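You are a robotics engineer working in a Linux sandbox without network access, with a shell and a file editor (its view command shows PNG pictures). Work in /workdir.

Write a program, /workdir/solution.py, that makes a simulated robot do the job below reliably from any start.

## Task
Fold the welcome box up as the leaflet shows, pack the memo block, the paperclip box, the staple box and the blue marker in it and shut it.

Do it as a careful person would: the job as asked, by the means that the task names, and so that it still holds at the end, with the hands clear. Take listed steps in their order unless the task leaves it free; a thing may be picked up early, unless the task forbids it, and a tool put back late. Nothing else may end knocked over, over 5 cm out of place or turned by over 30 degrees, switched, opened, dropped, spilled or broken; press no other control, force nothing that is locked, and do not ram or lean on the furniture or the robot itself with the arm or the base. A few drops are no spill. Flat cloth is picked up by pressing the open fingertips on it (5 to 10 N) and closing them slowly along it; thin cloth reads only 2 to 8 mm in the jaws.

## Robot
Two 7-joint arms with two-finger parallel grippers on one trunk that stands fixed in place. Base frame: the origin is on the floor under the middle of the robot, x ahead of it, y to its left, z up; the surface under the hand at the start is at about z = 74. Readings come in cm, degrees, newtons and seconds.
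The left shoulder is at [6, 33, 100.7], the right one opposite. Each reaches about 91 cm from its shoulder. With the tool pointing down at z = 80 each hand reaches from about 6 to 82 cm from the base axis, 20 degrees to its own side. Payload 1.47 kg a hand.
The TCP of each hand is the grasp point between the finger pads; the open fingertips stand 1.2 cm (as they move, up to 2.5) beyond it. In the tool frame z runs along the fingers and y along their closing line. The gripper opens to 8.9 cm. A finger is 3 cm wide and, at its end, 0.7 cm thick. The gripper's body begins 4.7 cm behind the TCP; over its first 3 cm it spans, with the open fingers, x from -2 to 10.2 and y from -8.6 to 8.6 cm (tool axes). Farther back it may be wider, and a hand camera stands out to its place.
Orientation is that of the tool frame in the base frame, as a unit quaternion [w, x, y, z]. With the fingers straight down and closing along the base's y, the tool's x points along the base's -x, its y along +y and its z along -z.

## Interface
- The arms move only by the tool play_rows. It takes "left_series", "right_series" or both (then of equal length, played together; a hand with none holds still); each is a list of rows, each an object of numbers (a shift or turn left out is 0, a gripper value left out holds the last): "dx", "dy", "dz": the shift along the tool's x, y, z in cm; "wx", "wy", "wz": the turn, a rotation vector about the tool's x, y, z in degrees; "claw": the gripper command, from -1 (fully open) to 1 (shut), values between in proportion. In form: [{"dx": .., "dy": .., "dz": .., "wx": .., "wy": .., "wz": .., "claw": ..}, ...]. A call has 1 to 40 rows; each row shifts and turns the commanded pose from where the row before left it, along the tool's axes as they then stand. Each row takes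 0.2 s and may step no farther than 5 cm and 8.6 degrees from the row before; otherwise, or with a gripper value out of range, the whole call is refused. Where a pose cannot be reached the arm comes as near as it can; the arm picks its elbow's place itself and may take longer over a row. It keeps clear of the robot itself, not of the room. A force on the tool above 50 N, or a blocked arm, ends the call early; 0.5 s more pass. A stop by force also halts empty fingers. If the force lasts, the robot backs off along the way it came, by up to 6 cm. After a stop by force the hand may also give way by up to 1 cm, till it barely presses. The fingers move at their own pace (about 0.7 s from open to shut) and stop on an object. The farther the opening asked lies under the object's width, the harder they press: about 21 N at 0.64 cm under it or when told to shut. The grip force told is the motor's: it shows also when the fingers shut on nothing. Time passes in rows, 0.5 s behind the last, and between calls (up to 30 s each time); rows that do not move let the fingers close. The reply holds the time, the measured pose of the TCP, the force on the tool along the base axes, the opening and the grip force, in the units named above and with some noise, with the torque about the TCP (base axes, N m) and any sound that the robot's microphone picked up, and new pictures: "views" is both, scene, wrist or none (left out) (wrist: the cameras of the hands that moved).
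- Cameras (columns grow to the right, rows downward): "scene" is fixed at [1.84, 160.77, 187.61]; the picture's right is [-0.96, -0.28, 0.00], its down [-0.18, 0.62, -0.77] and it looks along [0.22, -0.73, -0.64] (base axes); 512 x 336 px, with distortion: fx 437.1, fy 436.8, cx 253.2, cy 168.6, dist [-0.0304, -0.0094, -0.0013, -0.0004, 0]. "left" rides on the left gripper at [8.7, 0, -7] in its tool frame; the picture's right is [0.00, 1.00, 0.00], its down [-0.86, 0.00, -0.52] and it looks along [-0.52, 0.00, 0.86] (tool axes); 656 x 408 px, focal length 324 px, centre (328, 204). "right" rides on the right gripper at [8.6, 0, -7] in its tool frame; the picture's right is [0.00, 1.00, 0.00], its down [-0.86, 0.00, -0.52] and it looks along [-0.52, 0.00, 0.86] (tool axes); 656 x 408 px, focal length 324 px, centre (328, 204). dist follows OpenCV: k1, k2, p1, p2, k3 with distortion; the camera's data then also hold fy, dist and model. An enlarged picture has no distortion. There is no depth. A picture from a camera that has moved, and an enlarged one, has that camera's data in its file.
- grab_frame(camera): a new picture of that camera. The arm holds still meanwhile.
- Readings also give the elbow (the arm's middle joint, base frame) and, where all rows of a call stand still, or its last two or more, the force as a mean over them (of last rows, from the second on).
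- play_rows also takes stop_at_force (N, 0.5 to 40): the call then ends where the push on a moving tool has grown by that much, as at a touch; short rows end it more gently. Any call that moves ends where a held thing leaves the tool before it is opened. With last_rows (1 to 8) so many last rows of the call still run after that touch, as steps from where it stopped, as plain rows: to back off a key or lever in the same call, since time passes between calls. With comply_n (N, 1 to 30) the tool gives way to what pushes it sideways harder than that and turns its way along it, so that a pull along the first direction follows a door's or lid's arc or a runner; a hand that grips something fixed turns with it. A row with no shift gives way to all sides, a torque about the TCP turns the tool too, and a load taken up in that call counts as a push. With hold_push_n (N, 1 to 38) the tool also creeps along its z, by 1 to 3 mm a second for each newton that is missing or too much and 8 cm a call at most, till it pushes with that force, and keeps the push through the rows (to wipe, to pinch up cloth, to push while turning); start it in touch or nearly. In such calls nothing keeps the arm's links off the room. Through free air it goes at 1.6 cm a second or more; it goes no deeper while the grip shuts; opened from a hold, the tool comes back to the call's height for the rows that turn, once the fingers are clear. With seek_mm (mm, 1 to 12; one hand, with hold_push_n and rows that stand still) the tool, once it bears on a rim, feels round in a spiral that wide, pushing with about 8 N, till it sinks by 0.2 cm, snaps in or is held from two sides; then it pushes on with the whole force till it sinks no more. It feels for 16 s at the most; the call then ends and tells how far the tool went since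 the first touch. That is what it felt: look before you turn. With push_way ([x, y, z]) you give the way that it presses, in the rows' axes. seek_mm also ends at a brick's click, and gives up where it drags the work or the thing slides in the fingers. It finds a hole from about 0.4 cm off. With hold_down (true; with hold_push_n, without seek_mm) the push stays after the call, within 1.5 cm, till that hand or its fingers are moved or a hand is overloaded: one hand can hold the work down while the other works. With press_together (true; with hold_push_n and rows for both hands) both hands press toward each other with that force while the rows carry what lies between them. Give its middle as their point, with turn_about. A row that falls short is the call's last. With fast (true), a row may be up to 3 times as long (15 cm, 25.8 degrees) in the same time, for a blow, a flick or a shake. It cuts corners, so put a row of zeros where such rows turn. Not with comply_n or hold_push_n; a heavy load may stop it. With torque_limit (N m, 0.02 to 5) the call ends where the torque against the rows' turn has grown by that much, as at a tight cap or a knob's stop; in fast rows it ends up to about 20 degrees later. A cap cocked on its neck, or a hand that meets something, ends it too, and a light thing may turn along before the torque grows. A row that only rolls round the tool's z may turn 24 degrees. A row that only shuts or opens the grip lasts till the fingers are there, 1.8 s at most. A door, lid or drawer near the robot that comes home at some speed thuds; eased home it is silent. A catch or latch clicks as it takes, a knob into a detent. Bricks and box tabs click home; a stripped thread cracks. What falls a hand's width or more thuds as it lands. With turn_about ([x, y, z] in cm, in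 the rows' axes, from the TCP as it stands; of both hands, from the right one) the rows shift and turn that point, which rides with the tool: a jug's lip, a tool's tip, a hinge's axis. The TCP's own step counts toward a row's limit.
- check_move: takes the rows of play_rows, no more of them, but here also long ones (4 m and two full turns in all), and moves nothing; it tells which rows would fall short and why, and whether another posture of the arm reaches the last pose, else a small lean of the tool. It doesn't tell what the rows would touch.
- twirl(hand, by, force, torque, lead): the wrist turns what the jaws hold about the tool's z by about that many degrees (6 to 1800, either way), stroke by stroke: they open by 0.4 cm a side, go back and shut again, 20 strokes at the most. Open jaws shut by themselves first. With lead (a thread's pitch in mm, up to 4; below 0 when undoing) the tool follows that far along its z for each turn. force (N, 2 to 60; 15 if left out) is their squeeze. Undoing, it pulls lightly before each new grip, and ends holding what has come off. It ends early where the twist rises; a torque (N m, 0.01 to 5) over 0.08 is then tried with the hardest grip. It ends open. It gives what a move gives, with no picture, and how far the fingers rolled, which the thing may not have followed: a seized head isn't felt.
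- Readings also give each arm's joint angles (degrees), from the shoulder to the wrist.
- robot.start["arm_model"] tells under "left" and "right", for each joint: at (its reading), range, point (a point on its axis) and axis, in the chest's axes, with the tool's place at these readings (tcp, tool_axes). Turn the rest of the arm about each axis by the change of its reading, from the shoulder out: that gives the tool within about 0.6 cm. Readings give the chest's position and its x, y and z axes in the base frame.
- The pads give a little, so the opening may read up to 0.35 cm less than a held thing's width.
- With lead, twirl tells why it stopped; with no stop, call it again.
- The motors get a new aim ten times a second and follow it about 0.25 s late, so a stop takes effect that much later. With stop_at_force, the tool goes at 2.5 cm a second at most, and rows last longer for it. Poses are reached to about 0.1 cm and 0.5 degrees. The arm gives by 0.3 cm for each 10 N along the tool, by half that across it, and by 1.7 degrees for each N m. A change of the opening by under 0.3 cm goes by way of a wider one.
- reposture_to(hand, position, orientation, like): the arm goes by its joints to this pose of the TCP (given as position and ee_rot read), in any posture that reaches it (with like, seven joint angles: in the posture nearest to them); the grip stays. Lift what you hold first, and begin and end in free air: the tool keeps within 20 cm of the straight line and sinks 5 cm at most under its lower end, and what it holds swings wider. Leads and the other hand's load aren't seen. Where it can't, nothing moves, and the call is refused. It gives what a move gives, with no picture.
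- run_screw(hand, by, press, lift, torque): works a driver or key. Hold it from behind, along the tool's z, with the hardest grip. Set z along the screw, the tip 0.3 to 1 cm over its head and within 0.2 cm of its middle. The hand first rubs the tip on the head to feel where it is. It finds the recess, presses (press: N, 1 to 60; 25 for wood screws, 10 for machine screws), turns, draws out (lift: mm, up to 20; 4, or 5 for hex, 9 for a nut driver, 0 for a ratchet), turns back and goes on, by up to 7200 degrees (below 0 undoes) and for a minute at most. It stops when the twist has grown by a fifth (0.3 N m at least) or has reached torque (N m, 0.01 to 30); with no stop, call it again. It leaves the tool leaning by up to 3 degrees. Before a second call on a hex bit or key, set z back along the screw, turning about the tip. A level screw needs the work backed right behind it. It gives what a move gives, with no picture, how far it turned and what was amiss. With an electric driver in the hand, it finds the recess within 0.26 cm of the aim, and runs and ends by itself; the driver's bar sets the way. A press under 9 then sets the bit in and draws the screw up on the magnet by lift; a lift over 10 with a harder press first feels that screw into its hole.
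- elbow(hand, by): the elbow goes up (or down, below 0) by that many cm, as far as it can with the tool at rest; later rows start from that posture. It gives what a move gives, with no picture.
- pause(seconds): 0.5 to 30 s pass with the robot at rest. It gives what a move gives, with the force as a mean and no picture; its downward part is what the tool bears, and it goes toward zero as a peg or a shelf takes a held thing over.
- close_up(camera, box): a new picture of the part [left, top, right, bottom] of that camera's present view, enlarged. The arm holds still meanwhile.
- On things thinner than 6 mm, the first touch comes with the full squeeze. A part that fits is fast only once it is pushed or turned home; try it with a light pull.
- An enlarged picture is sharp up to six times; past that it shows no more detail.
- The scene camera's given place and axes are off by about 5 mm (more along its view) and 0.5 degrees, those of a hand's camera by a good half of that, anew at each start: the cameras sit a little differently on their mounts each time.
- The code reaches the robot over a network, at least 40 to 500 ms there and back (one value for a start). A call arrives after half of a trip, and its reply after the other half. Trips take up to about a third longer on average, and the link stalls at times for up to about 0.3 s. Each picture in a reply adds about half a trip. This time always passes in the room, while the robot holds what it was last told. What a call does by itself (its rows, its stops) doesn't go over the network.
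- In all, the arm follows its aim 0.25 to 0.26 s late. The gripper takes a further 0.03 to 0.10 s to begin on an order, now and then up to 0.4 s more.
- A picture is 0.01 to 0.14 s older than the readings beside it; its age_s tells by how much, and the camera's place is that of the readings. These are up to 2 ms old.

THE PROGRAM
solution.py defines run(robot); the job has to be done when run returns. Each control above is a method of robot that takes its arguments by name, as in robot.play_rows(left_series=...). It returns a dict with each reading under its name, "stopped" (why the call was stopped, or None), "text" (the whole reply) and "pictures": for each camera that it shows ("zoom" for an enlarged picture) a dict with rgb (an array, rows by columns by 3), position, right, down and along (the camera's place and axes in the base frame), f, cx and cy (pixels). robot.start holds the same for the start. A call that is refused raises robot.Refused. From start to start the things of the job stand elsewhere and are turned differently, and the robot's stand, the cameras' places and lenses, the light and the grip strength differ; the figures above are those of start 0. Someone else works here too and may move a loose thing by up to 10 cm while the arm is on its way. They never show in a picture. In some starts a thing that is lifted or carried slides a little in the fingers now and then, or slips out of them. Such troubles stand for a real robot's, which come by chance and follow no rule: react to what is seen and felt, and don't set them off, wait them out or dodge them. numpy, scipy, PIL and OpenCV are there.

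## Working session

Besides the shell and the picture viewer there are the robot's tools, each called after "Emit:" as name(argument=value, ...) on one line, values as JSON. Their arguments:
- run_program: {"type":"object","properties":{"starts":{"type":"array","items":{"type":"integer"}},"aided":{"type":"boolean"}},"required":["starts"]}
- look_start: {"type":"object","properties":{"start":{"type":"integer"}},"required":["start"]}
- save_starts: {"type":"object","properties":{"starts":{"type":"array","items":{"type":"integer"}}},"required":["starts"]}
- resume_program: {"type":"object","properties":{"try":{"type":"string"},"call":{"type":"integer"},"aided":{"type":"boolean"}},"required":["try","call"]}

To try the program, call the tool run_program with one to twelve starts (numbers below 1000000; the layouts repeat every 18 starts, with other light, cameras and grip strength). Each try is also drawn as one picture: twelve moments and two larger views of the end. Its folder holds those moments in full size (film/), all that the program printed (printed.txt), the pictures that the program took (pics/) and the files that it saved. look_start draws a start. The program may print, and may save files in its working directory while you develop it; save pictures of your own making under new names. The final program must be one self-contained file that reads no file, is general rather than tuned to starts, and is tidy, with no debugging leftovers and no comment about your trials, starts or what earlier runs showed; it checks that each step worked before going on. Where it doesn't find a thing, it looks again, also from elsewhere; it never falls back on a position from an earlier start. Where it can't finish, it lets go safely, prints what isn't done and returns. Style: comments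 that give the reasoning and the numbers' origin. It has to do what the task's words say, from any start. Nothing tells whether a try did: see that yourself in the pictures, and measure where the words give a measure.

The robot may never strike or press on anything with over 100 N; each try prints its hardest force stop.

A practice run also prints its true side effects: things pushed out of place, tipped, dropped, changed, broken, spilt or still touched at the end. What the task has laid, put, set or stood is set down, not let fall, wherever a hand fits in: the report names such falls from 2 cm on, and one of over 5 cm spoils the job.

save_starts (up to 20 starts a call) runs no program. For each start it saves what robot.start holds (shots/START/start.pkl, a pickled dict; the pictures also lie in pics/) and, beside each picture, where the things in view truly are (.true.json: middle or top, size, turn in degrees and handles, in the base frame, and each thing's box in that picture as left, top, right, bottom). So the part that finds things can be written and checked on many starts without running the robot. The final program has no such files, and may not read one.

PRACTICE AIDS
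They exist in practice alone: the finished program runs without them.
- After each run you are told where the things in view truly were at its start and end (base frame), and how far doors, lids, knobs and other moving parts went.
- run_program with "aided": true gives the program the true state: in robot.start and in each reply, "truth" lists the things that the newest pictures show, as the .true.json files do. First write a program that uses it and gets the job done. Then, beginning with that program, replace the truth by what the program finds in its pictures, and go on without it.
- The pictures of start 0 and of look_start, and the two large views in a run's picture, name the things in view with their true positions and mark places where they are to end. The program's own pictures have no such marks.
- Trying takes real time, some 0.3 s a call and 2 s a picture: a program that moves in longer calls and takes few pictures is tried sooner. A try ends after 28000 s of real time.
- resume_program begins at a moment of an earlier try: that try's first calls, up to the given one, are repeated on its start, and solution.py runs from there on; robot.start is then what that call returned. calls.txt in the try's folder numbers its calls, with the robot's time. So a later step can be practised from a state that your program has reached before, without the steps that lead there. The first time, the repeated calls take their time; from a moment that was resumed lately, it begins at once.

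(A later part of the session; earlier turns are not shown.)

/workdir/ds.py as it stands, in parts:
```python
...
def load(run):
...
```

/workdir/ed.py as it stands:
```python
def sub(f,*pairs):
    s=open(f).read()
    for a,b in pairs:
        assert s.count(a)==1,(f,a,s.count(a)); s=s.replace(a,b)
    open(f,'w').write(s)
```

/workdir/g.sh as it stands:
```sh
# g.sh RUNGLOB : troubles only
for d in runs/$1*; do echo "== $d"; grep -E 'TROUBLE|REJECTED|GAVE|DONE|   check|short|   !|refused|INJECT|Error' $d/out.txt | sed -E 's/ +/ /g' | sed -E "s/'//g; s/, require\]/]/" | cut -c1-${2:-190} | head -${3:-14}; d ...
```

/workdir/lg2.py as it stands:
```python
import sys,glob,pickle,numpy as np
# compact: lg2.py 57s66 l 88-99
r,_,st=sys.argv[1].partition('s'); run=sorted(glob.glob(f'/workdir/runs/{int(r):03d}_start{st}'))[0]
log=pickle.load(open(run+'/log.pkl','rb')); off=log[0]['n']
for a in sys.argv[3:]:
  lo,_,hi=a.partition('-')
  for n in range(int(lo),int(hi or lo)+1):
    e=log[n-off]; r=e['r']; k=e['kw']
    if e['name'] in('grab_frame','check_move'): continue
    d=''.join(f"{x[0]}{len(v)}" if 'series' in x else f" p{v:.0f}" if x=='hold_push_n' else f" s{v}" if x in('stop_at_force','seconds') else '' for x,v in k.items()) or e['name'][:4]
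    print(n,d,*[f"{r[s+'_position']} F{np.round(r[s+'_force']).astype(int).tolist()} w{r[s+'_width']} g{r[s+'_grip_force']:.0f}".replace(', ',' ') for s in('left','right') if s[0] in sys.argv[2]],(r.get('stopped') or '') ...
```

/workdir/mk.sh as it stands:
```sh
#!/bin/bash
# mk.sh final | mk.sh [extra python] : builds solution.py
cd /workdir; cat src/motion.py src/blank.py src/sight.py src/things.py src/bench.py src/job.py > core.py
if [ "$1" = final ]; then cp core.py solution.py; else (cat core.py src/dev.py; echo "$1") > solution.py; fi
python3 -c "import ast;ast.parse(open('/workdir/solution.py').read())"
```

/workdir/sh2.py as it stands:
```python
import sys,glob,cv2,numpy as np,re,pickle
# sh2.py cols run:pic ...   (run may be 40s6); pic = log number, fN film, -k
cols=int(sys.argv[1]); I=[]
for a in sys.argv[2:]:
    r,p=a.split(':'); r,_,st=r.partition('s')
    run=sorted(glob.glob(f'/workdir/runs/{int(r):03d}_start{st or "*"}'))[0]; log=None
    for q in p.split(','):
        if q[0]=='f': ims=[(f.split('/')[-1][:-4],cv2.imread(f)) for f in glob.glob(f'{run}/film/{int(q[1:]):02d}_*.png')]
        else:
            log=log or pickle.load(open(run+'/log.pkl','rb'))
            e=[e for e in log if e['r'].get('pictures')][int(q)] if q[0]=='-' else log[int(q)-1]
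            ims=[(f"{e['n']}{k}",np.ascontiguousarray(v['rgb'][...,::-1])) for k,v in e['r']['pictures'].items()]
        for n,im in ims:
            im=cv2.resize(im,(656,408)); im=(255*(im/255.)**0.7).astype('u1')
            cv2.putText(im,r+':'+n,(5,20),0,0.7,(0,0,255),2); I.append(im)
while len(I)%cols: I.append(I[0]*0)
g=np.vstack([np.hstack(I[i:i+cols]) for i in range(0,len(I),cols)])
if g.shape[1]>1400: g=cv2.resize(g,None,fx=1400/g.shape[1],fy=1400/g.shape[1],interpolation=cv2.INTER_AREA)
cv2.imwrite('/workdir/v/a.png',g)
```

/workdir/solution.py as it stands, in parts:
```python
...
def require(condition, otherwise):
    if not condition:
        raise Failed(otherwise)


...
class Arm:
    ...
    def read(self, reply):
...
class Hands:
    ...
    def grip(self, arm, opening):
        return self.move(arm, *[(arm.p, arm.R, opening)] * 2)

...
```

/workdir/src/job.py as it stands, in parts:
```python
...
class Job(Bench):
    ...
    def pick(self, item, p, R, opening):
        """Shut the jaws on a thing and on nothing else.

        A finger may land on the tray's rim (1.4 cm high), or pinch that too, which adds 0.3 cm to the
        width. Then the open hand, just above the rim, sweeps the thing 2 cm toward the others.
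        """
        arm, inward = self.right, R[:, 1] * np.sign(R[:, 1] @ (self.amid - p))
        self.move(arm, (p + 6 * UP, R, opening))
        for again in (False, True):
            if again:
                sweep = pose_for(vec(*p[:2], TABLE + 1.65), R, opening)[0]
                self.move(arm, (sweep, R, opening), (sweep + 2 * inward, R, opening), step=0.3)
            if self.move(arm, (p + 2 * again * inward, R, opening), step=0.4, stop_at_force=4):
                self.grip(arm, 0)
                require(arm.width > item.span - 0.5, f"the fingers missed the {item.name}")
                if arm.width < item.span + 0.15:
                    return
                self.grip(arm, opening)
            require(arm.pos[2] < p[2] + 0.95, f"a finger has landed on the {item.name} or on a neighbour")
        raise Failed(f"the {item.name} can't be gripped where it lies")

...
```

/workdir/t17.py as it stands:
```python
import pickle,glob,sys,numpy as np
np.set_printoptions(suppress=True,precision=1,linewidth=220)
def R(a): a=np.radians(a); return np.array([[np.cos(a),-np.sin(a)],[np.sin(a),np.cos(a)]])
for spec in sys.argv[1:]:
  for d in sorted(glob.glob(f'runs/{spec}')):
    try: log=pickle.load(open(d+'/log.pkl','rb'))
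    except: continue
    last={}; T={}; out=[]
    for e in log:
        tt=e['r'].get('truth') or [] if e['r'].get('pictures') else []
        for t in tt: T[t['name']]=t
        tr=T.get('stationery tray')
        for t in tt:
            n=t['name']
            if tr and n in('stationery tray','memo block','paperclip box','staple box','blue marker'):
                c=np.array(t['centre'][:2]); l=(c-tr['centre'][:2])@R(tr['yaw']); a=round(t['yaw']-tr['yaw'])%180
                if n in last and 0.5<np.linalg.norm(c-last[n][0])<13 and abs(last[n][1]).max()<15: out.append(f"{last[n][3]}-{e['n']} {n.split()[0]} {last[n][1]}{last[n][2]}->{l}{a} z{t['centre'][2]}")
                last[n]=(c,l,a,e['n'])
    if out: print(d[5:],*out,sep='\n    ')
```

Emit:
run_program(starts=[116,110,101,103,105,107,104,108,109,114], aided=true)

```text
start 116: the program ran to its end; ended at 969 s after 550 calls; force stops 0; side effects: none; picture: runs/062_start116/film.png
truly, at the start (base frame, cm): welcome box middle [38.3, 21.5, 74.1], turned -20.0 degrees; memo block middle [34.6, -21.5, 75.3], turned -128.0 degrees; welcome box inside top [38.3, 21.6, 74.3], turned -20.0 degrees; paperclip box middle [42.9, -16.4, 75.4], turned 148.0 degrees; staple box middle [36.4, -12.4, 75.3], turned 141.0 degrees; blue marker middle [29.8, -28.8, 75.3], turned 57.0 degrees; blue plug middle [53.3, -37.8, 74.6], turned 0.0 degrees; black plug middle [57.2, -41.8, 74.6], turned 0.0 degrees; green plug middle [61.1, -39.6, 74.6], turned 0.0 degrees; welcome box right front ear middle [45.8, 6.3, 74.1], turned to -0.0 degrees (shut 90.0, open 0.0); red plug middle [45.5, -46.8, 74.6], turned 0.0 degrees; welcome box right side middle [49.8, 17.3, 74.1], turned to 0.0 degrees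 (shut 90.0, open 0.0); stationery tray middle [34.8, -21.1, 74.7], turned 144.0 degrees; yellow plug middle [49.4, -48.6, 74.6], turned 0.0 degrees; welcome box front wall middle [34.3, 10.4, 74.1], turned to -0.0 degrees (shut 90.0, open 0.0); welcome box wall top middle [33.3, 7.7, 74.1], turned to -0.0 degrees (shut 90.0, open 0.0)
truly, at the end (base frame, cm): welcome box wall top middle [41.1, 14.8, 79.2], turned to 91.2 degrees (shut 90.0, open 0.0); welcome box lid flap middle [40.8, 15.6, 77.6], turned to 88.4 degrees (shut 90.0, open 0.0); welcome box front wall middle [41.1, 14.5, 76.7], turned to 89.4 degrees (shut 90.0, open 0.0); welcome box inner wall middle [41.0, 15.2, 76.7], turned to 88.0 degrees (shut 90.0, open 0.0); welcome box lid middle [38.6, 24.0, 79.5], turned to 91.0 degrees (shut 90.0, open 0.0); welcome box leaflet middle [69.7, 10.9, 87.3], turned -107.0 degrees; welcome box left side middle [29.5, 20.9, 76.7], turned to 90.1 degrees (shut 90.0, open 0.0); welcome box back wall middle [36.5, 32.3, 76.7], turned to 87.6 degrees (shut 90.0, open 0.0); welcome box right side middle [48.2, 25.8, 76.7], turned to 89.8 degrees (shut 90.0, open 0.0); stationery tray middle [36.1, -19.1, 74.7], turned 144.0 degrees
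truly, parts that move: welcome box right front ear turns from 90 (shut) to 0 (open) degrees: -0 at the start, -56.8 to 159.6 on the way, 89.6 at the end; welcome box right side turns from 90 (shut) to 0 (open) degrees: 0 at the start, 0 to 154.2 on the way, 89.8 at the end; welcome box front wall turns from 90 (shut) to 0 (open) degrees: -0 at the start, -0 to 90.7 on the way, 89.4 at the end; welcome box wall top turns from 90 (shut) to 0 (open) degrees: -0 at the start, -0 to 97.9 on the way, 91.2 at the end; welcome box inner wall turns from 90 (shut) to 0 (open) degrees: -0 at the start, -0 to 109.3 on the way, 88 at the end; welcome box right back ear turns from 90 (shut) to 0 (open) degrees: 0 at the start, -56.7 to 161.1 on the way, 91 at the end; welcome box back wall turns from 90 (shut) to 0 (open) degrees: -0 at the start, -0.5 to 90.8 on the way, 87.6 at the end; welcome box left front ear turns from 90 (shut) to 0 (open) degrees: -0 at the start, -49.7 to 160.1 on the way, 89.6 at the end
Trouble: the fingers missed the paperclip box.
done

start 110: the program ran to its end; ended at 923 s after 530 calls; force stops 0; side effects: none; picture: runs/062_start110/film.png
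truly, at the start (base frame, cm): welcome box middle [40.1, 21.3, 74.1], turned -7.0 degrees; memo block middle [44.8, -14.9, 75.3], turned -27.0 degrees; welcome box inside top [40.2, 21.5, 74.3], turned -7.0 degrees; paperclip box middle [38.2, -7.7, 75.4], turned -111.0 degrees; staple box middle [35.5, -14.8, 75.3], turned -118.0 degrees; blue marker middle [53.0, -18.2, 75.3], turned 158.0 degrees; stationery tray middle [44.4, -14.7, 74.7], turned -115.0 degrees; blue marker cap middle [51.1, -22.6, 75.3], turned 158.0 degrees; welcome box right side middle [52.3, 19.9, 74.1], turned to 0.0 degrees (shut 90.0, open 0.0); welcome box front wall middle [38.8, 9.7, 74.1], turned to -0.0 degrees (shut 90.0, open 0.0); welcome box back wall middle [41.5, 33.0, 74.1], turned to -0.0 degrees (shut 90.0, open 0.0); welcome box left side middle [28.0, 22.8, 74.1], turned to 0.0 degrees (shut 90.0, open 0.0); welcome box wall top middle [38.4, 6.8, 74.1], turned to -0.0 degrees (shut 90.0, open 0.0); welcome box inner wall middle [38.1, 4.0, 74.1], turned to -0.0 degrees (shut 90.0, open 0.0); welcome box right front ear middle [50.9, 8.2, 74.1], turned to -0.0 degrees (shut 90.0, open 0.0); welcome box right back ear middle [53.6, 31.5, 74.1], turned to 0.0 degrees (shut 90.0, open 0.0)
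truly, at the end (base frame, cm): welcome box middle [39.4, 23.7, 74.1], turned 21.0 degrees; welcome box wall top middle [42.6, 15.4, 79.2], turned to 91.1 degrees (shut 90.0, open 0.0); welcome box lid flap middle [42.3, 16.2, 77.6], turned to 88.5 degrees (shut 90.0, open 0.0); welcome box front wall middle [42.7, 15.1, 76.7], turned to 89.4 degrees (shut 90.0, open 0.0); welcome box lid middle [39.1, 24.3, 79.5], turned to 91.0 degrees (shut 90.0, open 0.0); welcome box left side middle [30.4, 20.2, 76.7], turned to 90.1 degrees (shut 90.0, open 0.0); stationery tray middle [44.4, -14.7, 74.7], turned -115.0 degrees; welcome box back wall middle [36.0, 32.3, 76.7], turned to 87.5 degrees (shut 90.0, open 0.0); welcome box right side middle [48.4, 27.1, 76.7], turned to 90.3 degrees (shut 90.0, open 0.0); welcome box leaflet middle [69.9, 21.6, 87.3], turned -90.0 degrees
truly, parts that move: welcome box right side turns from 90 (shut) to 0 (open) degrees: 0 at the start, 0 to 154.1 on the way, 90.3 at the end; welcome box front wall turns from 90 (shut) to 0 (open) degrees: -0 at the start, -0 to 90.7 on the way, 89.4 at the end; welcome box back wall turns from 90 (shut) to 0 (open) degrees: -0 at the start, -0 to 90.8 on the way, 87.5 at the end; welcome box left side turns from 90 (shut) to 0 (open) degrees: 0 at the start, 0 to 149.8 on the way, 90.1 at the end; welcome box wall top turns from 90 (shut) to 0 (open) degrees: -0 at the start, -0 to 98.2 on the way, 91.1 at the end; welcome box inner wall turns from 90 (shut) to 0 (open) degrees: -0 at the start, -0 to 109.4 on the way, 88.1 at the end; welcome box right front ear turns from 90 (shut) to 0 (open) degrees: -0 at the start, -56.5 to 159.6 on the way, 89.6 at the end; welcome box right back ear turns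 from 90 (shut) to 0 (open) degrees: 0 at the start, -56.5 to 161.8 on the way, 89.5 at the end
done

start 101: the program ran to its end; ended at 1067 s after 550 calls; force stops 0; side effects: none; picture: runs/062_start101/film.png
truly, at the start (base frame, cm): welcome box middle [40.8, 19.8, 74.1], turned -17.0 degrees; memo block middle [34.6, -21.6, 75.3], turned 70.0 degrees; welcome box inside top [40.8, 19.9, 74.3], turned -17.0 degrees; paperclip box middle [28.2, -29.0, 75.4], turned -14.0 degrees; staple box middle [35.6, -30.9, 75.3], turned -21.0 degrees; blue marker middle [36.9, -13.2, 75.3], turned -106.0 degrees; welcome box right side middle [52.4, 16.1, 74.1], turned to 0.0 degrees (shut 90.0, open 0.0); welcome box front wall middle [37.3, 8.6, 74.1], turned to -0.0 degrees (shut 90.0, open 0.0); welcome box right front ear middle [48.9, 4.9, 74.1], turned to -0.0 degrees (shut 90.0, open 0.0); welcome box wall top middle [36.4, 5.8, 74.1], turned to -0.0 degrees (shut 90.0, open 0.0); welcome box inner wall middle [35.6, 3.1, 74.1], turned to -0.0 degrees (shut 90.0, open 0.0); welcome box leaflet middle [68.8, 9.1, 87.3], turned -103.0 degrees; welcome box back wall middle [44.2, 31.0, 74.1], turned to -0.0 degrees (shut 90.0, open 0.0); welcome box left side middle [29.1, 23.4, 74.1], turned to 0.0 degrees (shut 90.0, open 0.0); welcome box right back ear middle [55.9, 27.3, 74.1], turned to 0.0 degrees (shut 90.0, open 0.0); welcome box left front ear middle [25.6, 12.2, 74.1], turned to -0.0 degrees (shut 90.0, open 0.0)
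truly, at the end (base frame, cm): welcome box wall top middle [43.7, 15.8, 79.2], turned to 91.2 degrees (shut 90.0, open 0.0); welcome box lid flap middle [43.3, 16.5, 77.3], turned to 87.6 degrees (shut 90.0, open 0.0); welcome box front wall middle [43.8, 15.5, 76.7], turned to 89.4 degrees (shut 90.0, open 0.0); welcome box inner wall middle [43.5, 16.1, 76.7], turned to 88.0 degrees (shut 90.0, open 0.0); welcome box leaflet middle [68.8, 9.1, 87.3], turned -103.0 degrees; welcome box lid middle [39.6, 24.4, 79.3], turned to 92.0 degrees (shut 90.0, open 0.0); welcome box left side middle [31.2, 19.6, 76.7], turned to 89.8 degrees (shut 90.0, open 0.0); welcome box back wall middle [35.9, 32.1, 76.7], turned to 87.5 degrees (shut 90.0, open 0.0); welcome box right side middle [48.5, 27.9, 76.7], turned to 91.2 degrees (shut 90.0, open 0.0); stationery tray middle [34.5, -22.1, 74.7], turned -18.0 degrees
truly, parts that move: welcome box right side turns from 90 (shut) to 0 (open) degrees: 0 at the start, 0 to 155.2 on the way, 91.2 at the end; welcome box front wall turns from 90 (shut) to 0 (open) degrees: -0 at the start, -0 to 90.6 on the way, 89.4 at the end; welcome box right front ear turns from 90 (shut) to 0 (open) degrees: -0 at the start, -60.2 to 157.3 on the way, 89.6 at the end; welcome box wall top turns from 90 (shut) to 0 (open) degrees: -0 at the start, -0 to 97.5 on the way, 91.2 at the end; welcome box inner wall turns from 90 (shut) to 0 (open) degrees: -0 at the start, -0 to 109.3 on the way, 88 at the end; welcome box back wall turns from 90 (shut) to 0 (open) degrees: -0 at the start, -0.1 to 90.9 on the way, 87.5 at the end; welcome box left side turns from 90 (shut) to 0 (open) degrees: 0 at the start, 0 to 146.8 on the way, 89.8 at the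 end; welcome box right back ear turns from 90 (shut) to 0 (open) degrees: 0 at the start, -60.2 to 161.3 on the way, 89.5 at the end
done

start 103: the program ran to its end; ended at 950 s after 528 calls; force stops 0; side effects: none; picture: runs/062_start103/film.png
truly, at the start (base frame, cm): welcome box middle [41.1, -0.6, 74.1], turned 12.0 degrees; memo block middle [54.7, -32.7, 75.3], turned -180.0 degrees; welcome box inside top [41.0, -0.4, 74.3], turned 12.0 degrees; paperclip box middle [63.8, -36.2, 75.4], turned 96.0 degrees; staple box middle [63.0, -28.6, 75.3], turned 89.0 degrees; blue marker middle [45.9, -33.5, 75.3], turned 5.0 degrees; welcome box leaflet middle [69.0, 6.6, 87.3], turned -77.0 degrees; welcome box right side middle [53.0, 2.0, 74.1], turned to 0.0 degrees (shut 90.0, open 0.0); blue marker cap middle [45.6, -28.7, 75.3], turned 5.0 degrees; welcome box right front ear middle [55.5, -9.5, 74.1], turned to -0.0 degrees (shut 90.0, open 0.0); welcome box right back ear middle [50.5, 13.4, 74.1], turned to 0.0 degrees (shut 90.0, open 0.0); welcome box front wall middle [43.6, -12.0, 74.1], turned to -0.0 degrees (shut 90.0, open 0.0); welcome box back wall middle [38.6, 10.9, 74.1], turned to -0.0 degrees (shut 90.0, open 0.0); welcome box wall top middle [44.2, -14.9, 74.1], turned to -0.0 degrees (shut 90.0, open 0.0); welcome box inner wall middle [44.8, -17.6, 74.1], turned to -0.0 degrees (shut 90.0, open 0.0); stationery tray middle [55.2, -32.7, 74.7], turned 92.0 degrees
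truly, at the end (base frame, cm): welcome box middle [35.9, 16.0, 74.1], turned -4.0 degrees; welcome box wall top middle [35.2, 7.1, 79.2], turned to 90.7 degrees (shut 90.0, open 0.0); welcome box lid flap middle [35.3, 8.0, 77.2], turned to 87.5 degrees (shut 90.0, open 0.0); welcome box front wall middle [35.2, 6.8, 76.7], turned to 89.4 degrees (shut 90.0, open 0.0); welcome box inner wall middle [35.3, 7.5, 76.7], turned to 88.5 degrees (shut 90.0, open 0.0); welcome box lid middle [35.9, 16.7, 79.3], turned to 92.2 degrees (shut 90.0, open 0.0); welcome box back wall middle [36.6, 25.2, 76.7], turned to 87.5 degrees (shut 90.0, open 0.0); welcome box right side middle [45.5, 15.3, 76.7], turned to 89.9 degrees (shut 90.0, open 0.0); welcome box left side middle [26.2, 16.7, 76.7], turned to 89.5 degrees (shut 90.0, open 0.0); welcome box leaflet middle [69.0, 6.6, 87.3], turned -77.0 degrees
truly, parts that move: welcome box right side turns from 90 (shut) to 0 (open) degrees: 0 at the start, 0 to 153.5 on the way, 89.9 at the end; welcome box right front ear turns from 90 (shut) to 0 (open) degrees: -0 at the start, -54.7 to 160.7 on the way, 89.6 at the end; welcome box right back ear turns from 90 (shut) to 0 (open) degrees: 0 at the start, -54.6 to 161.1 on the way, 89.5 at the end; welcome box front wall turns from 90 (shut) to 0 (open) degrees: -0 at the start, -0 to 90.5 on the way, 89.4 at the end; welcome box back wall turns from 90 (shut) to 0 (open) degrees: -0 at the start, -0.3 to 90.9 on the way, 87.5 at the end; welcome box wall top turns from 90 (shut) to 0 (open) degrees: -0 at the start, -0 to 96.9 on the way, 90.7 at the end; welcome box inner wall turns from 90 (shut) to 0 (open) degrees: -0 at the start, -0 to 108.6 on the way, 88.5 at the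 end; welcome box left front ear turns from 90 (shut) to 0 (open) degrees: -0 at the start, -28 to 159.5 on the way, 89.6 at the end
done

start 105: the program ran to its end; ended at 941 s after 539 calls; force stops 0; side effects: none; picture: runs/062_start105/film.png
truly, at the start (base frame, cm): welcome box middle [56.7, 21.8, 74.1], turned 1.0 degrees; memo block middle [61.3, -23.2, 75.3], turned -45.0 degrees; welcome box inside top [56.7, 22.0, 74.3], turned 1.0 degrees; paperclip box middle [57.4, -14.2, 75.4], turned -129.0 degrees; staple box middle [52.5, -20.1, 75.3], turned -136.0 degrees; blue marker middle [68.0, -28.9, 75.3], turned 139.0 degrees; welcome box front wall middle [57.0, 10.1, 74.1], turned to -0.0 degrees (shut 90.0, open 0.0); welcome box wall top middle [57.1, 7.2, 74.1], turned to -0.0 degrees (shut 90.0, open 0.0); welcome box left front ear middle [44.8, 9.7, 74.1], turned to -0.0 degrees (shut 90.0, open 0.0); welcome box inner wall middle [57.2, 4.3, 74.1], turned to -0.0 degrees (shut 90.0, open 0.0); welcome box left side middle [44.5, 21.5, 74.1], turned to 0.0 degrees (shut 90.0, open 0.0); welcome box right front ear middle [69.2, 10.3, 74.1], turned to -0.0 degrees (shut 90.0, open 0.0); welcome box right side middle [69.0, 22.1, 74.1], turned to 0.0 degrees (shut 90.0, open 0.0); welcome box back wall middle [56.4, 33.5, 74.1], turned to -0.0 degrees (shut 90.0, open 0.0); welcome box left back ear middle [44.3, 33.2, 74.1], turned to 0.0 degrees (shut 90.0, open 0.0); stationery tray middle [61.0, -22.8, 74.7], turned -133.0 degrees
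truly, at the end (base frame, cm): welcome box wall top middle [55.6, 4.1, 79.2], turned to 91.8 degrees (shut 90.0, open 0.0); welcome box front wall middle [55.7, 3.8, 76.7], turned to 89.4 degrees (shut 90.0, open 0.0); welcome box lid flap middle [55.4, 4.9, 77.1], turned to 87.3 degrees (shut 90.0, open 0.0); welcome box inner wall middle [55.5, 4.5, 76.7], turned to 87.4 degrees (shut 90.0, open 0.0); welcome box back wall middle [50.7, 21.5, 76.7], turned to 87.6 degrees (shut 90.0, open 0.0); welcome box lid middle [53.0, 13.3, 79.2], turned to 92.4 degrees (shut 90.0, open 0.0); welcome box left lid wing middle [44.4, 10.5, 77.3], turned to 93.7 degrees (shut 90.0, open 0.0); stationery tray middle [61.0, -22.8, 74.7], turned -133.0 degrees; welcome box left side middle [43.9, 10.0, 76.7], turned to 90.0 degrees (shut 90.0, open 0.0); welcome box right side middle [62.5, 15.2, 76.7], turned to 89.9 degrees (shut 90.0, open 0.0)
truly, parts that move: welcome box front wall turns from 90 (shut) to 0 (open) degrees: -0 at the start, -0 to 90.7 on the way, 89.4 at the end; welcome box wall top turns from 90 (shut) to 0 (open) degrees: -0 at the start, -0 to 97.8 on the way, 91.8 at the end; welcome box left front ear turns from 90 (shut) to 0 (open) degrees: -0 at the start, -30.7 to 159.8 on the way, 89.6 at the end; welcome box inner wall turns from 90 (shut) to 0 (open) degrees: -0 at the start, -0 to 99.2 on the way, 87.4 at the end; welcome box left side turns from 90 (shut) to 0 (open) degrees: 0 at the start, 0 to 147.4 on the way, 90 at the end; welcome box right front ear turns from 90 (shut) to 0 (open) degrees: -0 at the start, -36.5 to 160 on the way, 89.6 at the end; welcome box right side turns from 90 (shut) to 0 (open) degrees: 0 at the start, 0 to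 148.8 on the way, 89.9 at the end; welcome box back wall turns from 90 (shut) to 0 (open) degrees: -0 at the start, -2.4 to 90.7 on the way, 87.6 at the end
done

start 107: the program ran to its end; ended at 914 s after 531 calls; force stops 0; side effects: none; picture: runs/062_start107/film.png
truly, at the start (base frame, cm): welcome box middle [48.1, 29.4, 74.1], turned -7.0 degrees; memo block middle [47.8, -12.1, 75.3], turned -172.0 degrees; welcome box inside top [48.1, 29.6, 74.3], turned -7.0 degrees; paperclip box middle [57.4, -14.3, 75.4], turned 104.0 degrees; staple box middle [55.5, -6.9, 75.3], turned 97.0 degrees; blue marker middle [39.3, -14.0, 75.3], turned 13.0 degrees; blue marker cap middle [38.3, -9.3, 75.3], turned 13.0 degrees; stationery tray middle [48.3, -12.0, 74.7], turned 100.0 degrees; welcome box left front ear middle [34.5, 19.3, 74.1], turned to -0.0 degrees (shut 90.0, open 0.0); welcome box front wall middle [46.7, 17.8, 74.1], turned to -0.0 degrees (shut 90.0, open 0.0); welcome box left side middle [36.0, 31.0, 74.1], turned to 0.0 degrees (shut 90.0, open 0.0); welcome box wall top middle [46.3, 14.9, 74.1], turned to -0.0 degrees (shut 90.0, open 0.0); welcome box inner wall middle [45.9, 12.1, 74.1], turned to -0.0 degrees (shut 90.0, open 0.0); blue plug middle [58.3, -32.8, 74.6], turned 0.0 degrees; welcome box right front ear middle [58.8, 16.2, 74.1], turned to -0.0 degrees (shut 90.0, open 0.0); welcome box left back ear middle [37.5, 42.5, 74.1], turned to 0.0 degrees (shut 90.0, open 0.0)
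truly, at the end (base frame, cm): welcome box wall top middle [45.8, 11.4, 79.3], turned to 90.4 degrees (shut 90.0, open 0.0); welcome box lid flap middle [45.7, 12.2, 77.9], turned to 89.2 degrees (shut 90.0, open 0.0); welcome box front wall middle [45.8, 11.1, 76.7], turned to 89.4 degrees (shut 90.0, open 0.0); welcome box inner wall middle [45.7, 11.8, 76.7], turned to 88.8 degrees (shut 90.0, open 0.0); welcome box lid middle [45.0, 20.9, 79.6], turned to 90.0 degrees (shut 90.0, open 0.0); stationery tray middle [48.3, -12.0, 74.7], turned 100.0 degrees; welcome box back wall middle [44.2, 29.5, 76.7], turned to 87.5 degrees (shut 90.0, open 0.0); welcome box left lid wing middle [36.2, 19.8, 77.7], turned to 101.1 degrees (shut 90.0, open 0.0); welcome box left side middle [35.4, 19.4, 76.7], turned to 89.5 degrees (shut 90.0, open 0.0); welcome box right side middle [54.6, 21.0, 76.7], turned to 89.8 degrees (shut 90.0, open 0.0); welcome box leaflet middle [73.8, 33.2, 87.3], turned -99.0 degrees
truly, parts that move: welcome box left front ear turns from 90 (shut) to 0 (open) degrees: -0 at the start, -28.4 to 160.5 on the way, 89.6 at the end; welcome box front wall turns from 90 (shut) to 0 (open) degrees: -0 at the start, -0 to 90.7 on the way, 89.4 at the end; welcome box left side turns from 90 (shut) to 0 (open) degrees: 0 at the start, 0 to 146.9 on the way, 89.5 at the end; welcome box wall top turns from 90 (shut) to 0 (open) degrees: -0 at the start, -0 to 97.5 on the way, 90.4 at the end; welcome box inner wall turns from 90 (shut) to 0 (open) degrees: -0 at the start, -0 to 103.9 on the way, 88.8 at the end; welcome box right front ear turns from 90 (shut) to 0 (open) degrees: -0 at the start, -63.9 to 158.5 on the way, 89.6 at the end; welcome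 box left back ear turns from 90 (shut) to 0 (open) degrees: 0 at the start, -28.3 to 161.4 on the way, 90.6 at the end; welcome box back wall turns from 90 (shut) to 0 (open) degrees: -0 at the start, -0.1 to 90.8 on the way, 87.5 at the end
done

start 104: the program ran to its end; ended at 1066 s after 543 calls; force stops 0; side effects: none; picture: runs/062_start104/film.png
truly, at the start (base frame, cm): welcome box middle [45.5, 22.4, 74.1], turned -11.0 degrees; memo block middle [44.7, -31.7, 75.3], turned 103.0 degrees; welcome box inside top [45.5, 22.6, 74.3], turned -11.0 degrees; paperclip box middle [43.3, -41.3, 75.4], turned 19.0 degrees; staple box middle [50.6, -38.9, 75.3], turned 12.0 degrees; blue marker middle [42.1, -23.3, 75.3], turned -73.0 degrees; welcome box wall top middle [42.8, 8.0, 74.1], turned to -0.0 degrees (shut 90.0, open 0.0); welcome box inner wall middle [42.2, 5.3, 74.1], turned to -0.0 degrees (shut 90.0, open 0.0); welcome box front wall middle [43.3, 10.9, 74.1], turned to -0.0 degrees (shut 90.0, open 0.0); welcome box right front ear middle [55.3, 8.6, 74.1], turned to -0.0 degrees (shut 90.0, open 0.0); welcome box left front ear middle [31.3, 13.1, 74.1], turned to -0.0 degrees (shut 90.0, open 0.0); blue marker cap middle [46.7, -21.9, 75.3], turned -73.0 degrees; welcome box right side middle [57.5, 20.1, 74.1], turned to 0.0 degrees (shut 90.0, open 0.0); stationery tray middle [44.9, -32.1, 74.7], turned 15.0 degrees; welcome box left side middle [33.5, 24.7, 74.1], turned to 0.0 degrees (shut 90.0, open 0.0); welcome box leaflet middle [77.8, 9.9, 87.3], turned -80.0 degrees
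truly, at the end (base frame, cm): welcome box wall top middle [47.1, 12.9, 79.2], turned to 91.7 degrees (shut 90.0, open 0.0); welcome box lid flap middle [46.8, 13.7, 77.2], turned to 87.5 degrees (shut 90.0, open 0.0); welcome box front wall middle [47.2, 12.6, 76.7], turned to 89.5 degrees (shut 90.0, open 0.0); welcome box inner wall middle [47.0, 13.3, 76.7], turned to 87.5 degrees (shut 90.0, open 0.0); welcome box lid middle [43.6, 21.8, 79.3], turned to 92.1 degrees (shut 90.0, open 0.0); welcome box back wall middle [40.4, 29.8, 76.7], turned to 87.5 degrees (shut 90.0, open 0.0); welcome box left lid wing middle [35.3, 18.2, 77.3], turned to 94.3 degrees (shut 90.0, open 0.0); welcome box left side middle [34.8, 17.6, 76.7], turned to 89.6 degrees (shut 90.0, open 0.0); welcome box right side middle [52.7, 24.7, 76.7], turned to 91.1 degrees (shut 90.0, open 0.0); welcome box leaflet middle [77.8, 9.9, 87.3], turned -80.0 degrees
truly, parts that move: welcome box wall top turns from 90 (shut) to 0 (open) degrees: -0 at the start, -0 to 98 on the way, 91.7 at the end; welcome box inner wall turns from 90 (shut) to 0 (open) degrees: -0 at the start, -0 to 110.1 on the way, 87.5 at the end; welcome box front wall turns from 90 (shut) to 0 (open) degrees: -0 at the start, -0 to 90.6 on the way, 89.5 at the end; welcome box right front ear turns from 90 (shut) to 0 (open) degrees: -0 at the start, -60.9 to 158.2 on the way, 89.6 at the end; welcome box left front ear turns from 90 (shut) to 0 (open) degrees: -0 at the start, -35 to 160.8 on the way, 89.6 at the end; welcome box right side turns from 90 (shut) to 0 (open) degrees: 0 at the start, 0 to 155.4 on the way, 91.1 at the end; welcome box left side turns from 90 (shut) to 0 (open) degrees: 0 at the start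, 0 to 148.4 on the way, 89.6 at the end; welcome box back wall turns from 90 (shut) to 0 (open) degrees: -0 at the start, -0.1 to 90.8 on the way, 87.5 at the end
done

start 108: the program ran to its end; ended at 1021 s after 518 calls; force stops 0; side effects: none; picture: runs/062_start108/film.png
truly, at the start (base frame, cm): welcome box middle [38.1, 29.9, 74.1], turned 23.0 degrees; memo block middle [45.4, -11.5, 75.3], turned -31.0 degrees; welcome box inside top [38.1, 30.0, 74.3], turned 23.0 degrees; paperclip box middle [39.4, -3.8, 75.4], turned -115.0 degrees; staple box middle [36.1, -10.7, 75.3], turned -122.0 degrees; blue marker middle [53.2, -15.4, 75.3], turned 153.0 degrees; green plug middle [61.1, -34.6, 74.6], turned 0.0 degrees; black plug middle [57.2, -36.8, 74.6], turned 0.0 degrees; blue marker cap middle [51.0, -19.6, 75.3], turned 153.0 degrees; yellow plug middle [49.4, -43.6, 74.6], turned 0.0 degrees; welcome box right side middle [49.4, 34.6, 74.1], turned to 0.0 degrees (shut 90.0, open 0.0); welcome box front wall middle [42.7, 19.1, 74.1], turned to -0.0 degrees (shut 90.0, open 0.0); welcome box right front ear middle [54.0, 23.8, 74.1], turned to -0.0 degrees (shut 90.0, open 0.0); welcome box wall top middle [43.8, 16.4, 74.1], turned to -0.0 degrees (shut 90.0, open 0.0); welcome box back wall middle [33.6, 40.7, 74.1], turned to -0.0 degrees (shut 90.0, open 0.0); welcome box inner wall middle [45.0, 13.8, 74.1], turned to -0.0 degrees (shut 90.0, open 0.0)
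truly, at the end (base frame, cm): welcome box middle [35.8, 26.5, 74.1], turned 24.0 degrees; welcome box wall top middle [39.4, 18.4, 79.2], turned to 91.1 degrees (shut 90.0, open 0.0); welcome box lid flap middle [39.1, 19.1, 77.2], turned to 87.6 degrees (shut 90.0, open 0.0); welcome box front wall middle [39.6, 18.1, 76.7], turned to 89.4 degrees (shut 90.0, open 0.0); welcome box inner wall middle [39.3, 18.7, 76.7], turned to 88.1 degrees (shut 90.0, open 0.0); welcome box lid middle [35.6, 27.1, 79.3], turned to 92.1 degrees (shut 90.0, open 0.0); welcome box left lid wing middle [27.5, 23.2, 77.3], turned to 98.5 degrees (shut 90.0, open 0.0); stationery tray middle [44.9, -11.2, 74.7], turned -119.0 degrees; welcome box left side middle [27.0, 22.5, 76.7], turned to 89.5 degrees (shut 90.0, open 0.0); welcome box right side middle [44.7, 30.4, 76.7], turned to 89.9 degrees (shut 90.0, open 0.0); welcome box back wall middle [32.1, 34.9, 76.7], turned to 87.7 degrees (shut 90.0, open 0.0)
truly, parts that move: welcome box right side turns from 90 (shut) to 0 (open) degrees: 0 at the start, 0 to 151.5 on the way, 89.9 at the end; welcome box front wall turns from 90 (shut) to 0 (open) degrees: -0 at the start, -0 to 90.6 on the way, 89.4 at the end; welcome box right front ear turns from 90 (shut) to 0 (open) degrees: -0 at the start, -47.2 to 159.1 on the way, 89.6 at the end; welcome box wall top turns from 90 (shut) to 0 (open) degrees: -0 at the start, -0 to 98.1 on the way, 91.1 at the end; welcome box back wall turns from 90 (shut) to 0 (open) degrees: -0 at the start, -0.4 to 90.9 on the way, 87.7 at the end; welcome box inner wall turns from 90 (shut) to 0 (open) degrees: -0 at the start, -0 to 108.2 on the way, 88.1 at the end; welcome box left side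 turns from 90 (shut) to 0 (open) degrees: 0 at the start, 0 to 146.6 on the way, 89.5 at the end; welcome box right back ear turns from 90 (shut) to 0 (open) degrees: 0 at the start, -47.2 to 160.1 on the way, 91.3 at the end
done

start 109: the program ran to its end; ended at 953 s after 525 calls; force stops 0; side effects: none; picture: runs/062_start109/film.png
truly, at the start (base frame, cm): welcome box middle [45.7, 18.2, 74.1], turned 3.0 degrees; memo block middle [55.0, -18.9, 75.3], turned -18.0 degrees; welcome box inside top [45.7, 18.4, 74.3], turned 3.0 degrees; paperclip box middle [47.4, -12.8, 75.4], turned -102.0 degrees; staple box middle [45.8, -20.2, 75.3], turned -109.0 degrees; blue marker middle [63.5, -20.9, 75.3], turned 166.0 degrees; stationery tray middle [54.5, -18.8, 74.7], turned -106.0 degrees; blue marker cap middle [62.3, -25.6, 75.3], turned 167.0 degrees; welcome box front wall middle [46.3, 6.5, 74.1], turned to -0.0 degrees (shut 90.0, open 0.0); blue plug middle [58.3, -37.8, 74.6], turned 0.0 degrees; welcome box left side middle [33.5, 17.6, 74.1], turned to 0.0 degrees (shut 90.0, open 0.0); welcome box wall top middle [46.4, 3.6, 74.1], turned to -0.0 degrees (shut 90.0, open 0.0); welcome box left front ear middle [34.1, 5.9, 74.1], turned to -0.0 degrees (shut 90.0, open 0.0); welcome box inner wall middle [46.6, 0.8, 74.1], turned to -0.0 degrees (shut 90.0, open 0.0); welcome box right side middle [57.9, 18.8, 74.1], turned to 0.0 degrees (shut 90.0, open 0.0); welcome box back wall middle [45.1, 29.9, 74.1], turned to -0.0 degrees (shut 90.0, open 0.0)
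truly, at the end (base frame, cm): welcome box wall top middle [42.4, 13.0, 79.2], turned to 91.5 degrees (shut 90.0, open 0.0); welcome box lid flap middle [42.3, 13.9, 77.3], turned to 87.8 degrees (shut 90.0, open 0.0); welcome box front wall middle [42.5, 12.7, 76.7], turned to 89.5 degrees (shut 90.0, open 0.0); welcome box inner wall middle [42.3, 13.4, 76.7], turned to 87.7 degrees (shut 90.0, open 0.0); welcome box lid middle [40.8, 22.5, 79.3], turned to 91.8 degrees (shut 90.0, open 0.0); welcome box back wall middle [39.3, 30.9, 76.7], turned to 87.5 degrees (shut 90.0, open 0.0); welcome box left lid wing middle [32.0, 20.6, 77.4], turned to 95.8 degrees (shut 90.0, open 0.0); welcome box left side middle [31.4, 20.1, 76.7], turned to 89.9 degrees (shut 90.0, open 0.0); welcome box right side middle [50.4, 23.4, 76.7], turned to 91.2 degrees (shut 90.0, open 0.0); stationery tray middle [54.5, -18.8, 74.7], turned -106.0 degrees; welcome box leaflet middle [72.0, 28.9, 87.3], turned -93.0 degrees
truly, parts that move: welcome box front wall turns from 90 (shut) to 0 (open) degrees: -0 at the start, -0 to 90.7 on the way, 89.5 at the end; welcome box left side turns from 90 (shut) to 0 (open) degrees: 0 at the start, 0 to 148.6 on the way, 89.9 at the end; welcome box wall top turns from 90 (shut) to 0 (open) degrees: -0 at the start, -0 to 98.1 on the way, 91.5 at the end; welcome box left front ear turns from 90 (shut) to 0 (open) degrees: -0 at the start, -36.2 to 160 on the way, 89.6 at the end; welcome box inner wall turns from 90 (shut) to 0 (open) degrees: -0 at the start, -0 to 109.7 on the way, 87.7 at the end; welcome box right side turns from 90 (shut) to 0 (open) degrees: 0 at the start, 0 to 155.3 on the way, 91.2 at the end; welcome box back wall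 turns from 90 (shut) to 0 (open) degrees: -0 at the start, -2.4 to 90.7 on the way, 87.5 at the end; welcome box right front ear turns from 90 (shut) to 0 (open) degrees: -0 at the start, -60.5 to 157.8 on the way, 89.6 at the end
done

start 114: the program ran to its end; ended at 1041 s after 538 calls; force stops 0; side effects: none; picture: runs/062_start114/film.png
truly, at the start (base frame, cm): welcome box middle [45.5, 6.1, 74.1], turned 15.0 degrees; memo block middle [51.8, -34.4, 75.3], turned -83.0 degrees; welcome box inside top [45.5, 6.2, 74.3], turned 15.0 degrees; paperclip box middle [54.1, -24.9, 75.4], turned -167.0 degrees; staple box middle [46.7, -26.6, 75.3], turned -174.0 degrees; blue marker middle [53.6, -43.0, 75.3], turned 102.0 degrees; welcome box front wall middle [48.6, -5.3, 74.1], turned to -0.0 degrees (shut 90.0, open 0.0); welcome box wall top middle [49.3, -8.0, 74.1], turned to -0.0 degrees (shut 90.0, open 0.0); welcome box inner wall middle [50.0, -10.8, 74.1], turned to -0.0 degrees (shut 90.0, open 0.0); welcome box left front ear middle [36.8, -8.4, 74.1], turned to -0.0 degrees (shut 90.0, open 0.0); welcome box left side middle [33.7, 2.9, 74.1], turned to 0.0 degrees (shut 90.0, open 0.0); welcome box right front ear middle [60.4, -2.1, 74.1], turned to -0.0 degrees (shut 90.0, open 0.0); welcome box right side middle [57.3, 9.2, 74.1], turned to 0.0 degrees (shut 90.0, open 0.0); welcome box leaflet middle [74.7, -1.5, 87.3], turned -87.0 degrees; welcome box back wall middle [42.5, 17.4, 74.1], turned to -0.0 degrees (shut 90.0, open 0.0); blue marker cap middle [48.9, -43.9, 75.3], turned 102.0 degrees
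truly, at the end (base frame, cm): welcome box wall top middle [43.3, 14.2, 79.3], turned to 90.3 degrees (shut 90.0, open 0.0); welcome box lid flap middle [43.1, 15.0, 77.2], turned to 87.4 degrees (shut 90.0, open 0.0); welcome box front wall middle [43.4, 13.9, 76.7], turned to 89.4 degrees (shut 90.0, open 0.0); welcome box inner wall middle [43.2, 14.6, 76.7], turned to 88.9 degrees (shut 90.0, open 0.0); welcome box lid middle [41.2, 23.6, 79.3], turned to 92.3 degrees (shut 90.0, open 0.0); welcome box back wall middle [39.4, 31.9, 76.7], turned to 87.5 degrees (shut 90.0, open 0.0); welcome box left lid wing middle [32.5, 21.3, 77.3], turned to 94.7 degrees (shut 90.0, open 0.0); welcome box left side middle [31.9, 20.8, 76.7], turned to 89.6 degrees (shut 90.0, open 0.0); welcome box right side middle [50.8, 24.9, 76.7], turned to 90.0 degrees (shut 90.0, open 0.0); welcome box leaflet middle [74.7, -1.5, 87.3], turned -87.0 degrees
truly, parts that move: welcome box front wall turns from 90 (shut) to 0 (open) degrees: -0 at the start, -0 to 90.6 on the way, 89.4 at the end; welcome box wall top turns from 90 (shut) to 0 (open) degrees: -0 at the start, -0 to 97.3 on the way, 90.3 at the end; welcome box inner wall turns from 90 (shut) to 0 (open) degrees: -0 at the start, -0 to 108.8 on the way, 88.9 at the end; welcome box left front ear turns from 90 (shut) to 0 (open) degrees: -0 at the start, -27.9 to 159.7 on the way, 89.6 at the end; welcome box left side turns from 90 (shut) to 0 (open) degrees: 0 at the start, 0 to 146.7 on the way, 89.6 at the end; welcome box right front ear turns from 90 (shut) to 0 (open) degrees: -0 at the start, -56.3 to 159.8 on the way, 89.6 at the end; welcome box right side turns from 90 (shut) to 0 (open) degrees: 0 at the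 start, 0 to 154 on the way, 90 at the end; welcome box back wall turns from 90 (shut) to 0 (open) degrees: -0 at the start, -2.3 to 90.7 on the way, 87.5 at the end
Trouble: the far wing stands at only 88 degrees.
done
```

```bash
cd /workdir && sh g.sh 062 200 12; python3 t17.py '062*'; grep -A30 'pack the four' runs/062_start116/out.txt | cut -c1-130
```

```text
== runs/062_start101
DONE 550 1734
== runs/062_start103
DONE 528 1569
== runs/062_start104
DONE 543 1733
== runs/062_start105
DONE 539 1492
== runs/062_start107
DONE 531 1582
== runs/062_start108
DONE 518 1685
== runs/062_start109
DONE 525 1552
== runs/062_start110
DONE 530 1496
== runs/062_start114
TROUBLE 321 the far wing stands at only 88 degrees | [fold_wing, check]
DONE 538 1725
== runs/062_start116
TROUBLE 429 the fingers missed the paperclip box | [pack_all, pack, pick]
DONE 550 1639
062_start116
    426-436 paperclip [-3.8 -8.6]4->[-1. -1.]8 z75.4
    426-436 staple [ 3.8 -8. ]177->[ 3.9 -8.8]177 z75.3
    426-436 blue [-0.5  9.2]93->[-0.3  5. ]92 z75.3
    426-436 stationery [0. 0.]0->[0. 0.]0 z74.7
== 400 pack the four things [1148s]
   401 memo block 0.98 [-15.27 -42.23] -55 False err [ 0.19 -0.03] z 75.3
   406 memo block 1.0 [-15.45 -42.13] -52 False err [-0.01  0.02] z 75.3
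412 follow<pack<pack_all 859:0.91 err[ 0.01 -0.13] 1.0
   417 memo block 0.98 [ 0.28 -1.27] -90 True err [0.15 0.12] z 75.2
   421 paperclip box 0.97 [ -6.25 -39.39] 45 False err [0.02 0.02] z 75.4
   426 paperclip box 0.99 [ -6.15 -39.41] 43 False err [0.12 0.02] z 75.4
TROUBLE 429 the fingers missed the paperclip box | ['pack_all', 'pack', 'pick', 'require']
437 survey 984:0.94/141:0.90 err[ 0.06 -0.07] 0.9
   442 memo block 0.97 [ 0.05 -1.44] 89 True err [-0.   -0.04] z 75.2
   443 paperclip box 0.98 [-12.06 -40.44] 48 False err [-0.    0.06] z 75.4
   448 paperclip box 0.99 [-11.92 -40.48] 46 False err [0.15 0.06] z 75.4
453 follow<pack<pack_all 958:0.93 err[ 0.08 -0.06] 0.9
   458 paperclip box 0.98 [-5.03 -1.98] -88 True err [0.04 0.06] z 75.3
   462 staple box 0.96 [ -9.17 -31.81] 41 False err [-0.   -0.04] z 75.3
   467 staple box 1.0 [ -9.09 -31.89] 36 False err [ 0.1  -0.09] z 75.3
472 follow<pack<pack_all 919:0.92 err[ 0.12 -0.01] 0.9
   477 staple box 0.97 [ 4.98 -1.69] 90 True err [0.17 0.07] z 75.2
   481 blue marker 0.33 [-17.5  -43.73] -47 False err [-0.22 -0.04] z 75.3
   486 blue marker 0.42 [-17.64 -43.28] -48 False err [-0.47  0.36] z 75.3
492 follow<pack<pack_all 781:0.93 err[0.01 0.01] 0.7
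   497 blue marker 0.37 [-0.12  5.46] 0 True err [-0.49 -0.04] z 75.2
== 497 check them [1407s]
   498 memo block 0.99 [ 0.3  -1.35] -90 True err [0.14 0.18] z 75.2
   499 paperclip box 0.96 [-4.82 -2.18] 87 True err [ 0.19 -0.02] z 75.3
   500 staple box 0.96 [ 5.08 -1.67] -90 True err [0.14 0.08] z 75.2
   501 blue marker 0.37 [-0.21  5.4 ] 0 True err [-0.56 -0.12] z 75.2
== 501 shut the box [1419s]
510 go<hop<steady 384:0.96/912:0.92/620:0.92 err[ 0.03 -0.11] 0.8
520 go<reach_under_lid<shut 916:0.92/461:0.91 err[-0.06 -0.23] 0.7
550 shut 235:0.98/625:0.96 err[ 0.03 -0.1 ] -0.1 lid=93(91)
```

```bash
cd /workdir && python3 lg2.py 62s116 r 425-436; python3 - <<'E'
import pickle
log=pickle.load(open('/workdir/runs/062_start116/log.pkl','rb'))
for n in (421,426,436,437,442,443,448):
    e=log[n-1]
    print(n,e['name'],[(t['name'][:8],t['centre'],t.get('yaw')) for t in e['r'].get('truth') or [] if t['name'].split()[0] in('paperclip','staple','stationery') or t['name']=='blue marker'])
E
python3 sh2.py 2 62s116:426,448
```

```text
425 r6 [43.1 -16.49 84.88] F[0 0 0] w7.32 g0 
427 r1 [42.98 -16.39 82.77] F[1 1 0] w7.32 g0 
428 r16 s4 [42.8 -16.38 76.53] F[0 0 0] w7.32 g0 
429 r2 [42.92 -16.34 76.83] F[-1 -1 6] w0.0 g22 
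430 r2 [42.95 -16.34 76.92] F[1 1 3] w1.96 g0 
431 r4 [42.83 -16.3 82.46] F[1 0 1] w1.99 g0 
432 r2 [42.96 -16.41 88.51] F[-1 0 0] w1.99 g0 
433 r7 [42.6 3.98 106.86] F[0 0 0] w1.99 g0 
434 repo [43.2 -8.71 109.98] F[1 1 0] w1.99 g0 
435 repo [43.2 -8.67 110.0] F[0 0 0] w1.99 g0 
421 grab_frame [('papercli', [42.9, -16.4, 75.4], 148.0), ('staple b', [36.4, -12.4, 75.3], 141.0), ('blue mar', [29.8, -28.8, 75.3], 57.0), ('statione', [34.8, -21.1, 74.7], 144.0)]
426 grab_frame [('papercli', [42.9, -16.4, 75.4], 148.0), ('staple b', [36.4, -12.4, 75.3], 141.0), ('blue mar', [29.8, -28.8, 75.3], 57.0), ('statione', [34.8, -21.1, 74.7], 144.0)]
436 grab_frame [('papercli', [37.5, -18.9, 75.4], 152.0), ('staple b', [38.1, -9.7, 75.3], 141.0), ('blue mar', [33.4, -23.3, 75.3], 56.0), ('statione', [36.1, -19.1, 74.7], 144.0)]
437 grab_frame [('papercli', [37.5, -18.9, 75.4], 152.0), ('staple b', [38.1, -9.7, 75.3], 141.0), ('blue mar', [33.4, -23.3, 75.3], 56.0), ('statione', [36.1, -19.1, 74.7], 144.0)]
442 grab_frame [('papercli', [37.5, -18.9, 75.4], 152.0), ('staple b', [38.1, -9.7, 75.3], 141.0), ('blue mar', [33.4, -23.3, 75.3], 56.0), ('statione', [36.1, -19.1, 74.7], 144.0)]
443 grab_frame [('papercli', [37.5, -18.9, 75.4], 152.0), ('staple b', [38.1, -9.7, 75.3], 141.0), ('blue mar', [33.4, -23.3, 75.3], 56.0), ('statione', [36.1, -19.1, 74.7], 144.0)]
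448 grab_frame [('papercli', [37.5, -18.9, 75.4], 152.0), ('staple b', [38.1, -9.7, 75.3], 141.0), ('blue mar', [33.4, -23.3, 75.3], 56.0), ('statione', [36.1, -19.1, 74.7], 144.0)]
```

View /workdir/v/a.png

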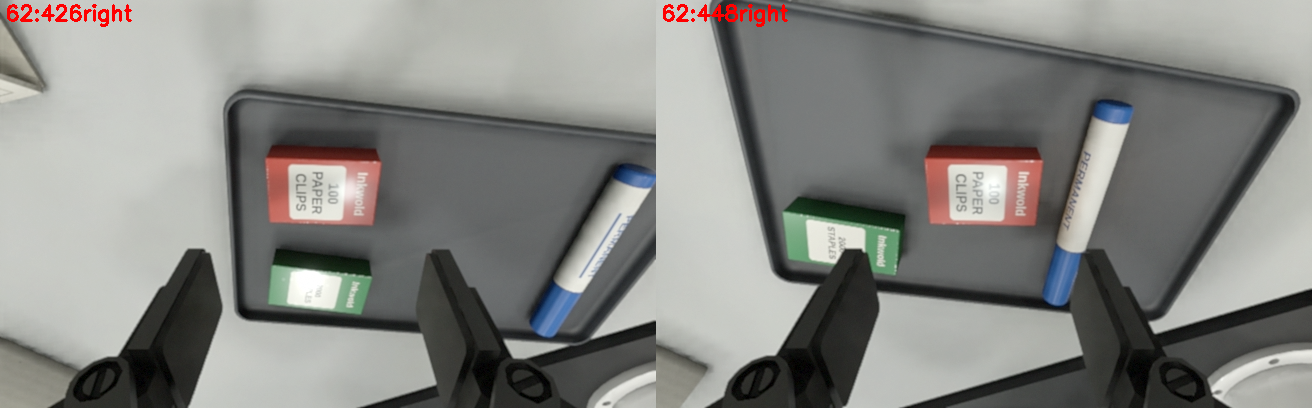

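```bash
cd /workdir && python3 - <<'E'
from ed import *
sub('src/job.py',("""                self.grip(arm, 0)
                require(arm.width > item.span - 0.5, f"the fingers missed the {item.name}")
                if arm.width < item.span + 0.15:
                    return
""","""                # Fingers that shut all the way on nothing would reach down to the tray and drag it.
                self.grip(arm, item.span - 0.8)
                require(arm.width > item.span - 0.5, f"the fingers missed the {item.name}")
                if arm.width < item.span + 0.15:
                    self.grip(arm, 0)
                    return
"""))
E
./mk.sh final; wc solution.py; awk 'length>140{print FILENAME": "FNR": "length}' solution.py; python3 -m pyflakes solution.py 2>&1 | head; grep -nEi 'start[s ]*[0-9]|trial|earlier run|debug|open\(|pickle|truth' solution.py | cut -c1-160; python3 - <<'E'
import ast,re
s=open('/workdir/solution.py').read(); t=ast.parse(s)
names=[n.name for n in ast.walk(t) if isinstance(n,(ast.FunctionDef,ast.ClassDef))]+[x.id for n in t.body if isinstance(n,ast.Assign) for tg in n.targets for x in ast.walk(tg) if isinstance(x,ast.Name)]
print([n for n in names if len(re.findall(r'\b'+n+r'\b',s))<2])
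print([a for a in set(re.findall(r'self\.(\w+)',s)) if len(re.findall(r'\.'+a+r'\b',s))<2 and 'def '+a not in s])
E
```

```text
 1703 11510 88222 solution.py
solution.py: 584: 151
solution.py: 595: 142
solution.py: 762: 152
solution.py: 1164: 142
solution.py: 1547: 142
python3.13: No module named pyflakes
719:        trial = copy.copy(self)
720:        search(views, trial, 18, 35, 1.2)
721:        search(views, trial, 1.6, 4, 0.4)
722:        if support(views, trial)[1] > 0.75:
723:            self.centre, self.yaw = trial.centre, trial.yaw
784:            trial = copy.copy(self)
785:            trial.centre, trial.yaw = near + vec(x[i, j], y[i, j], 0) + 2 * flip * cap, yaws[k] + 180 * flip
786:            search([view], trial, 0.6, 5, 0.1)
787:            fits.append((support([view], trial)[1] - 0.2 * flip, trial))
['run', 'FLAP_END']
['torque']
```

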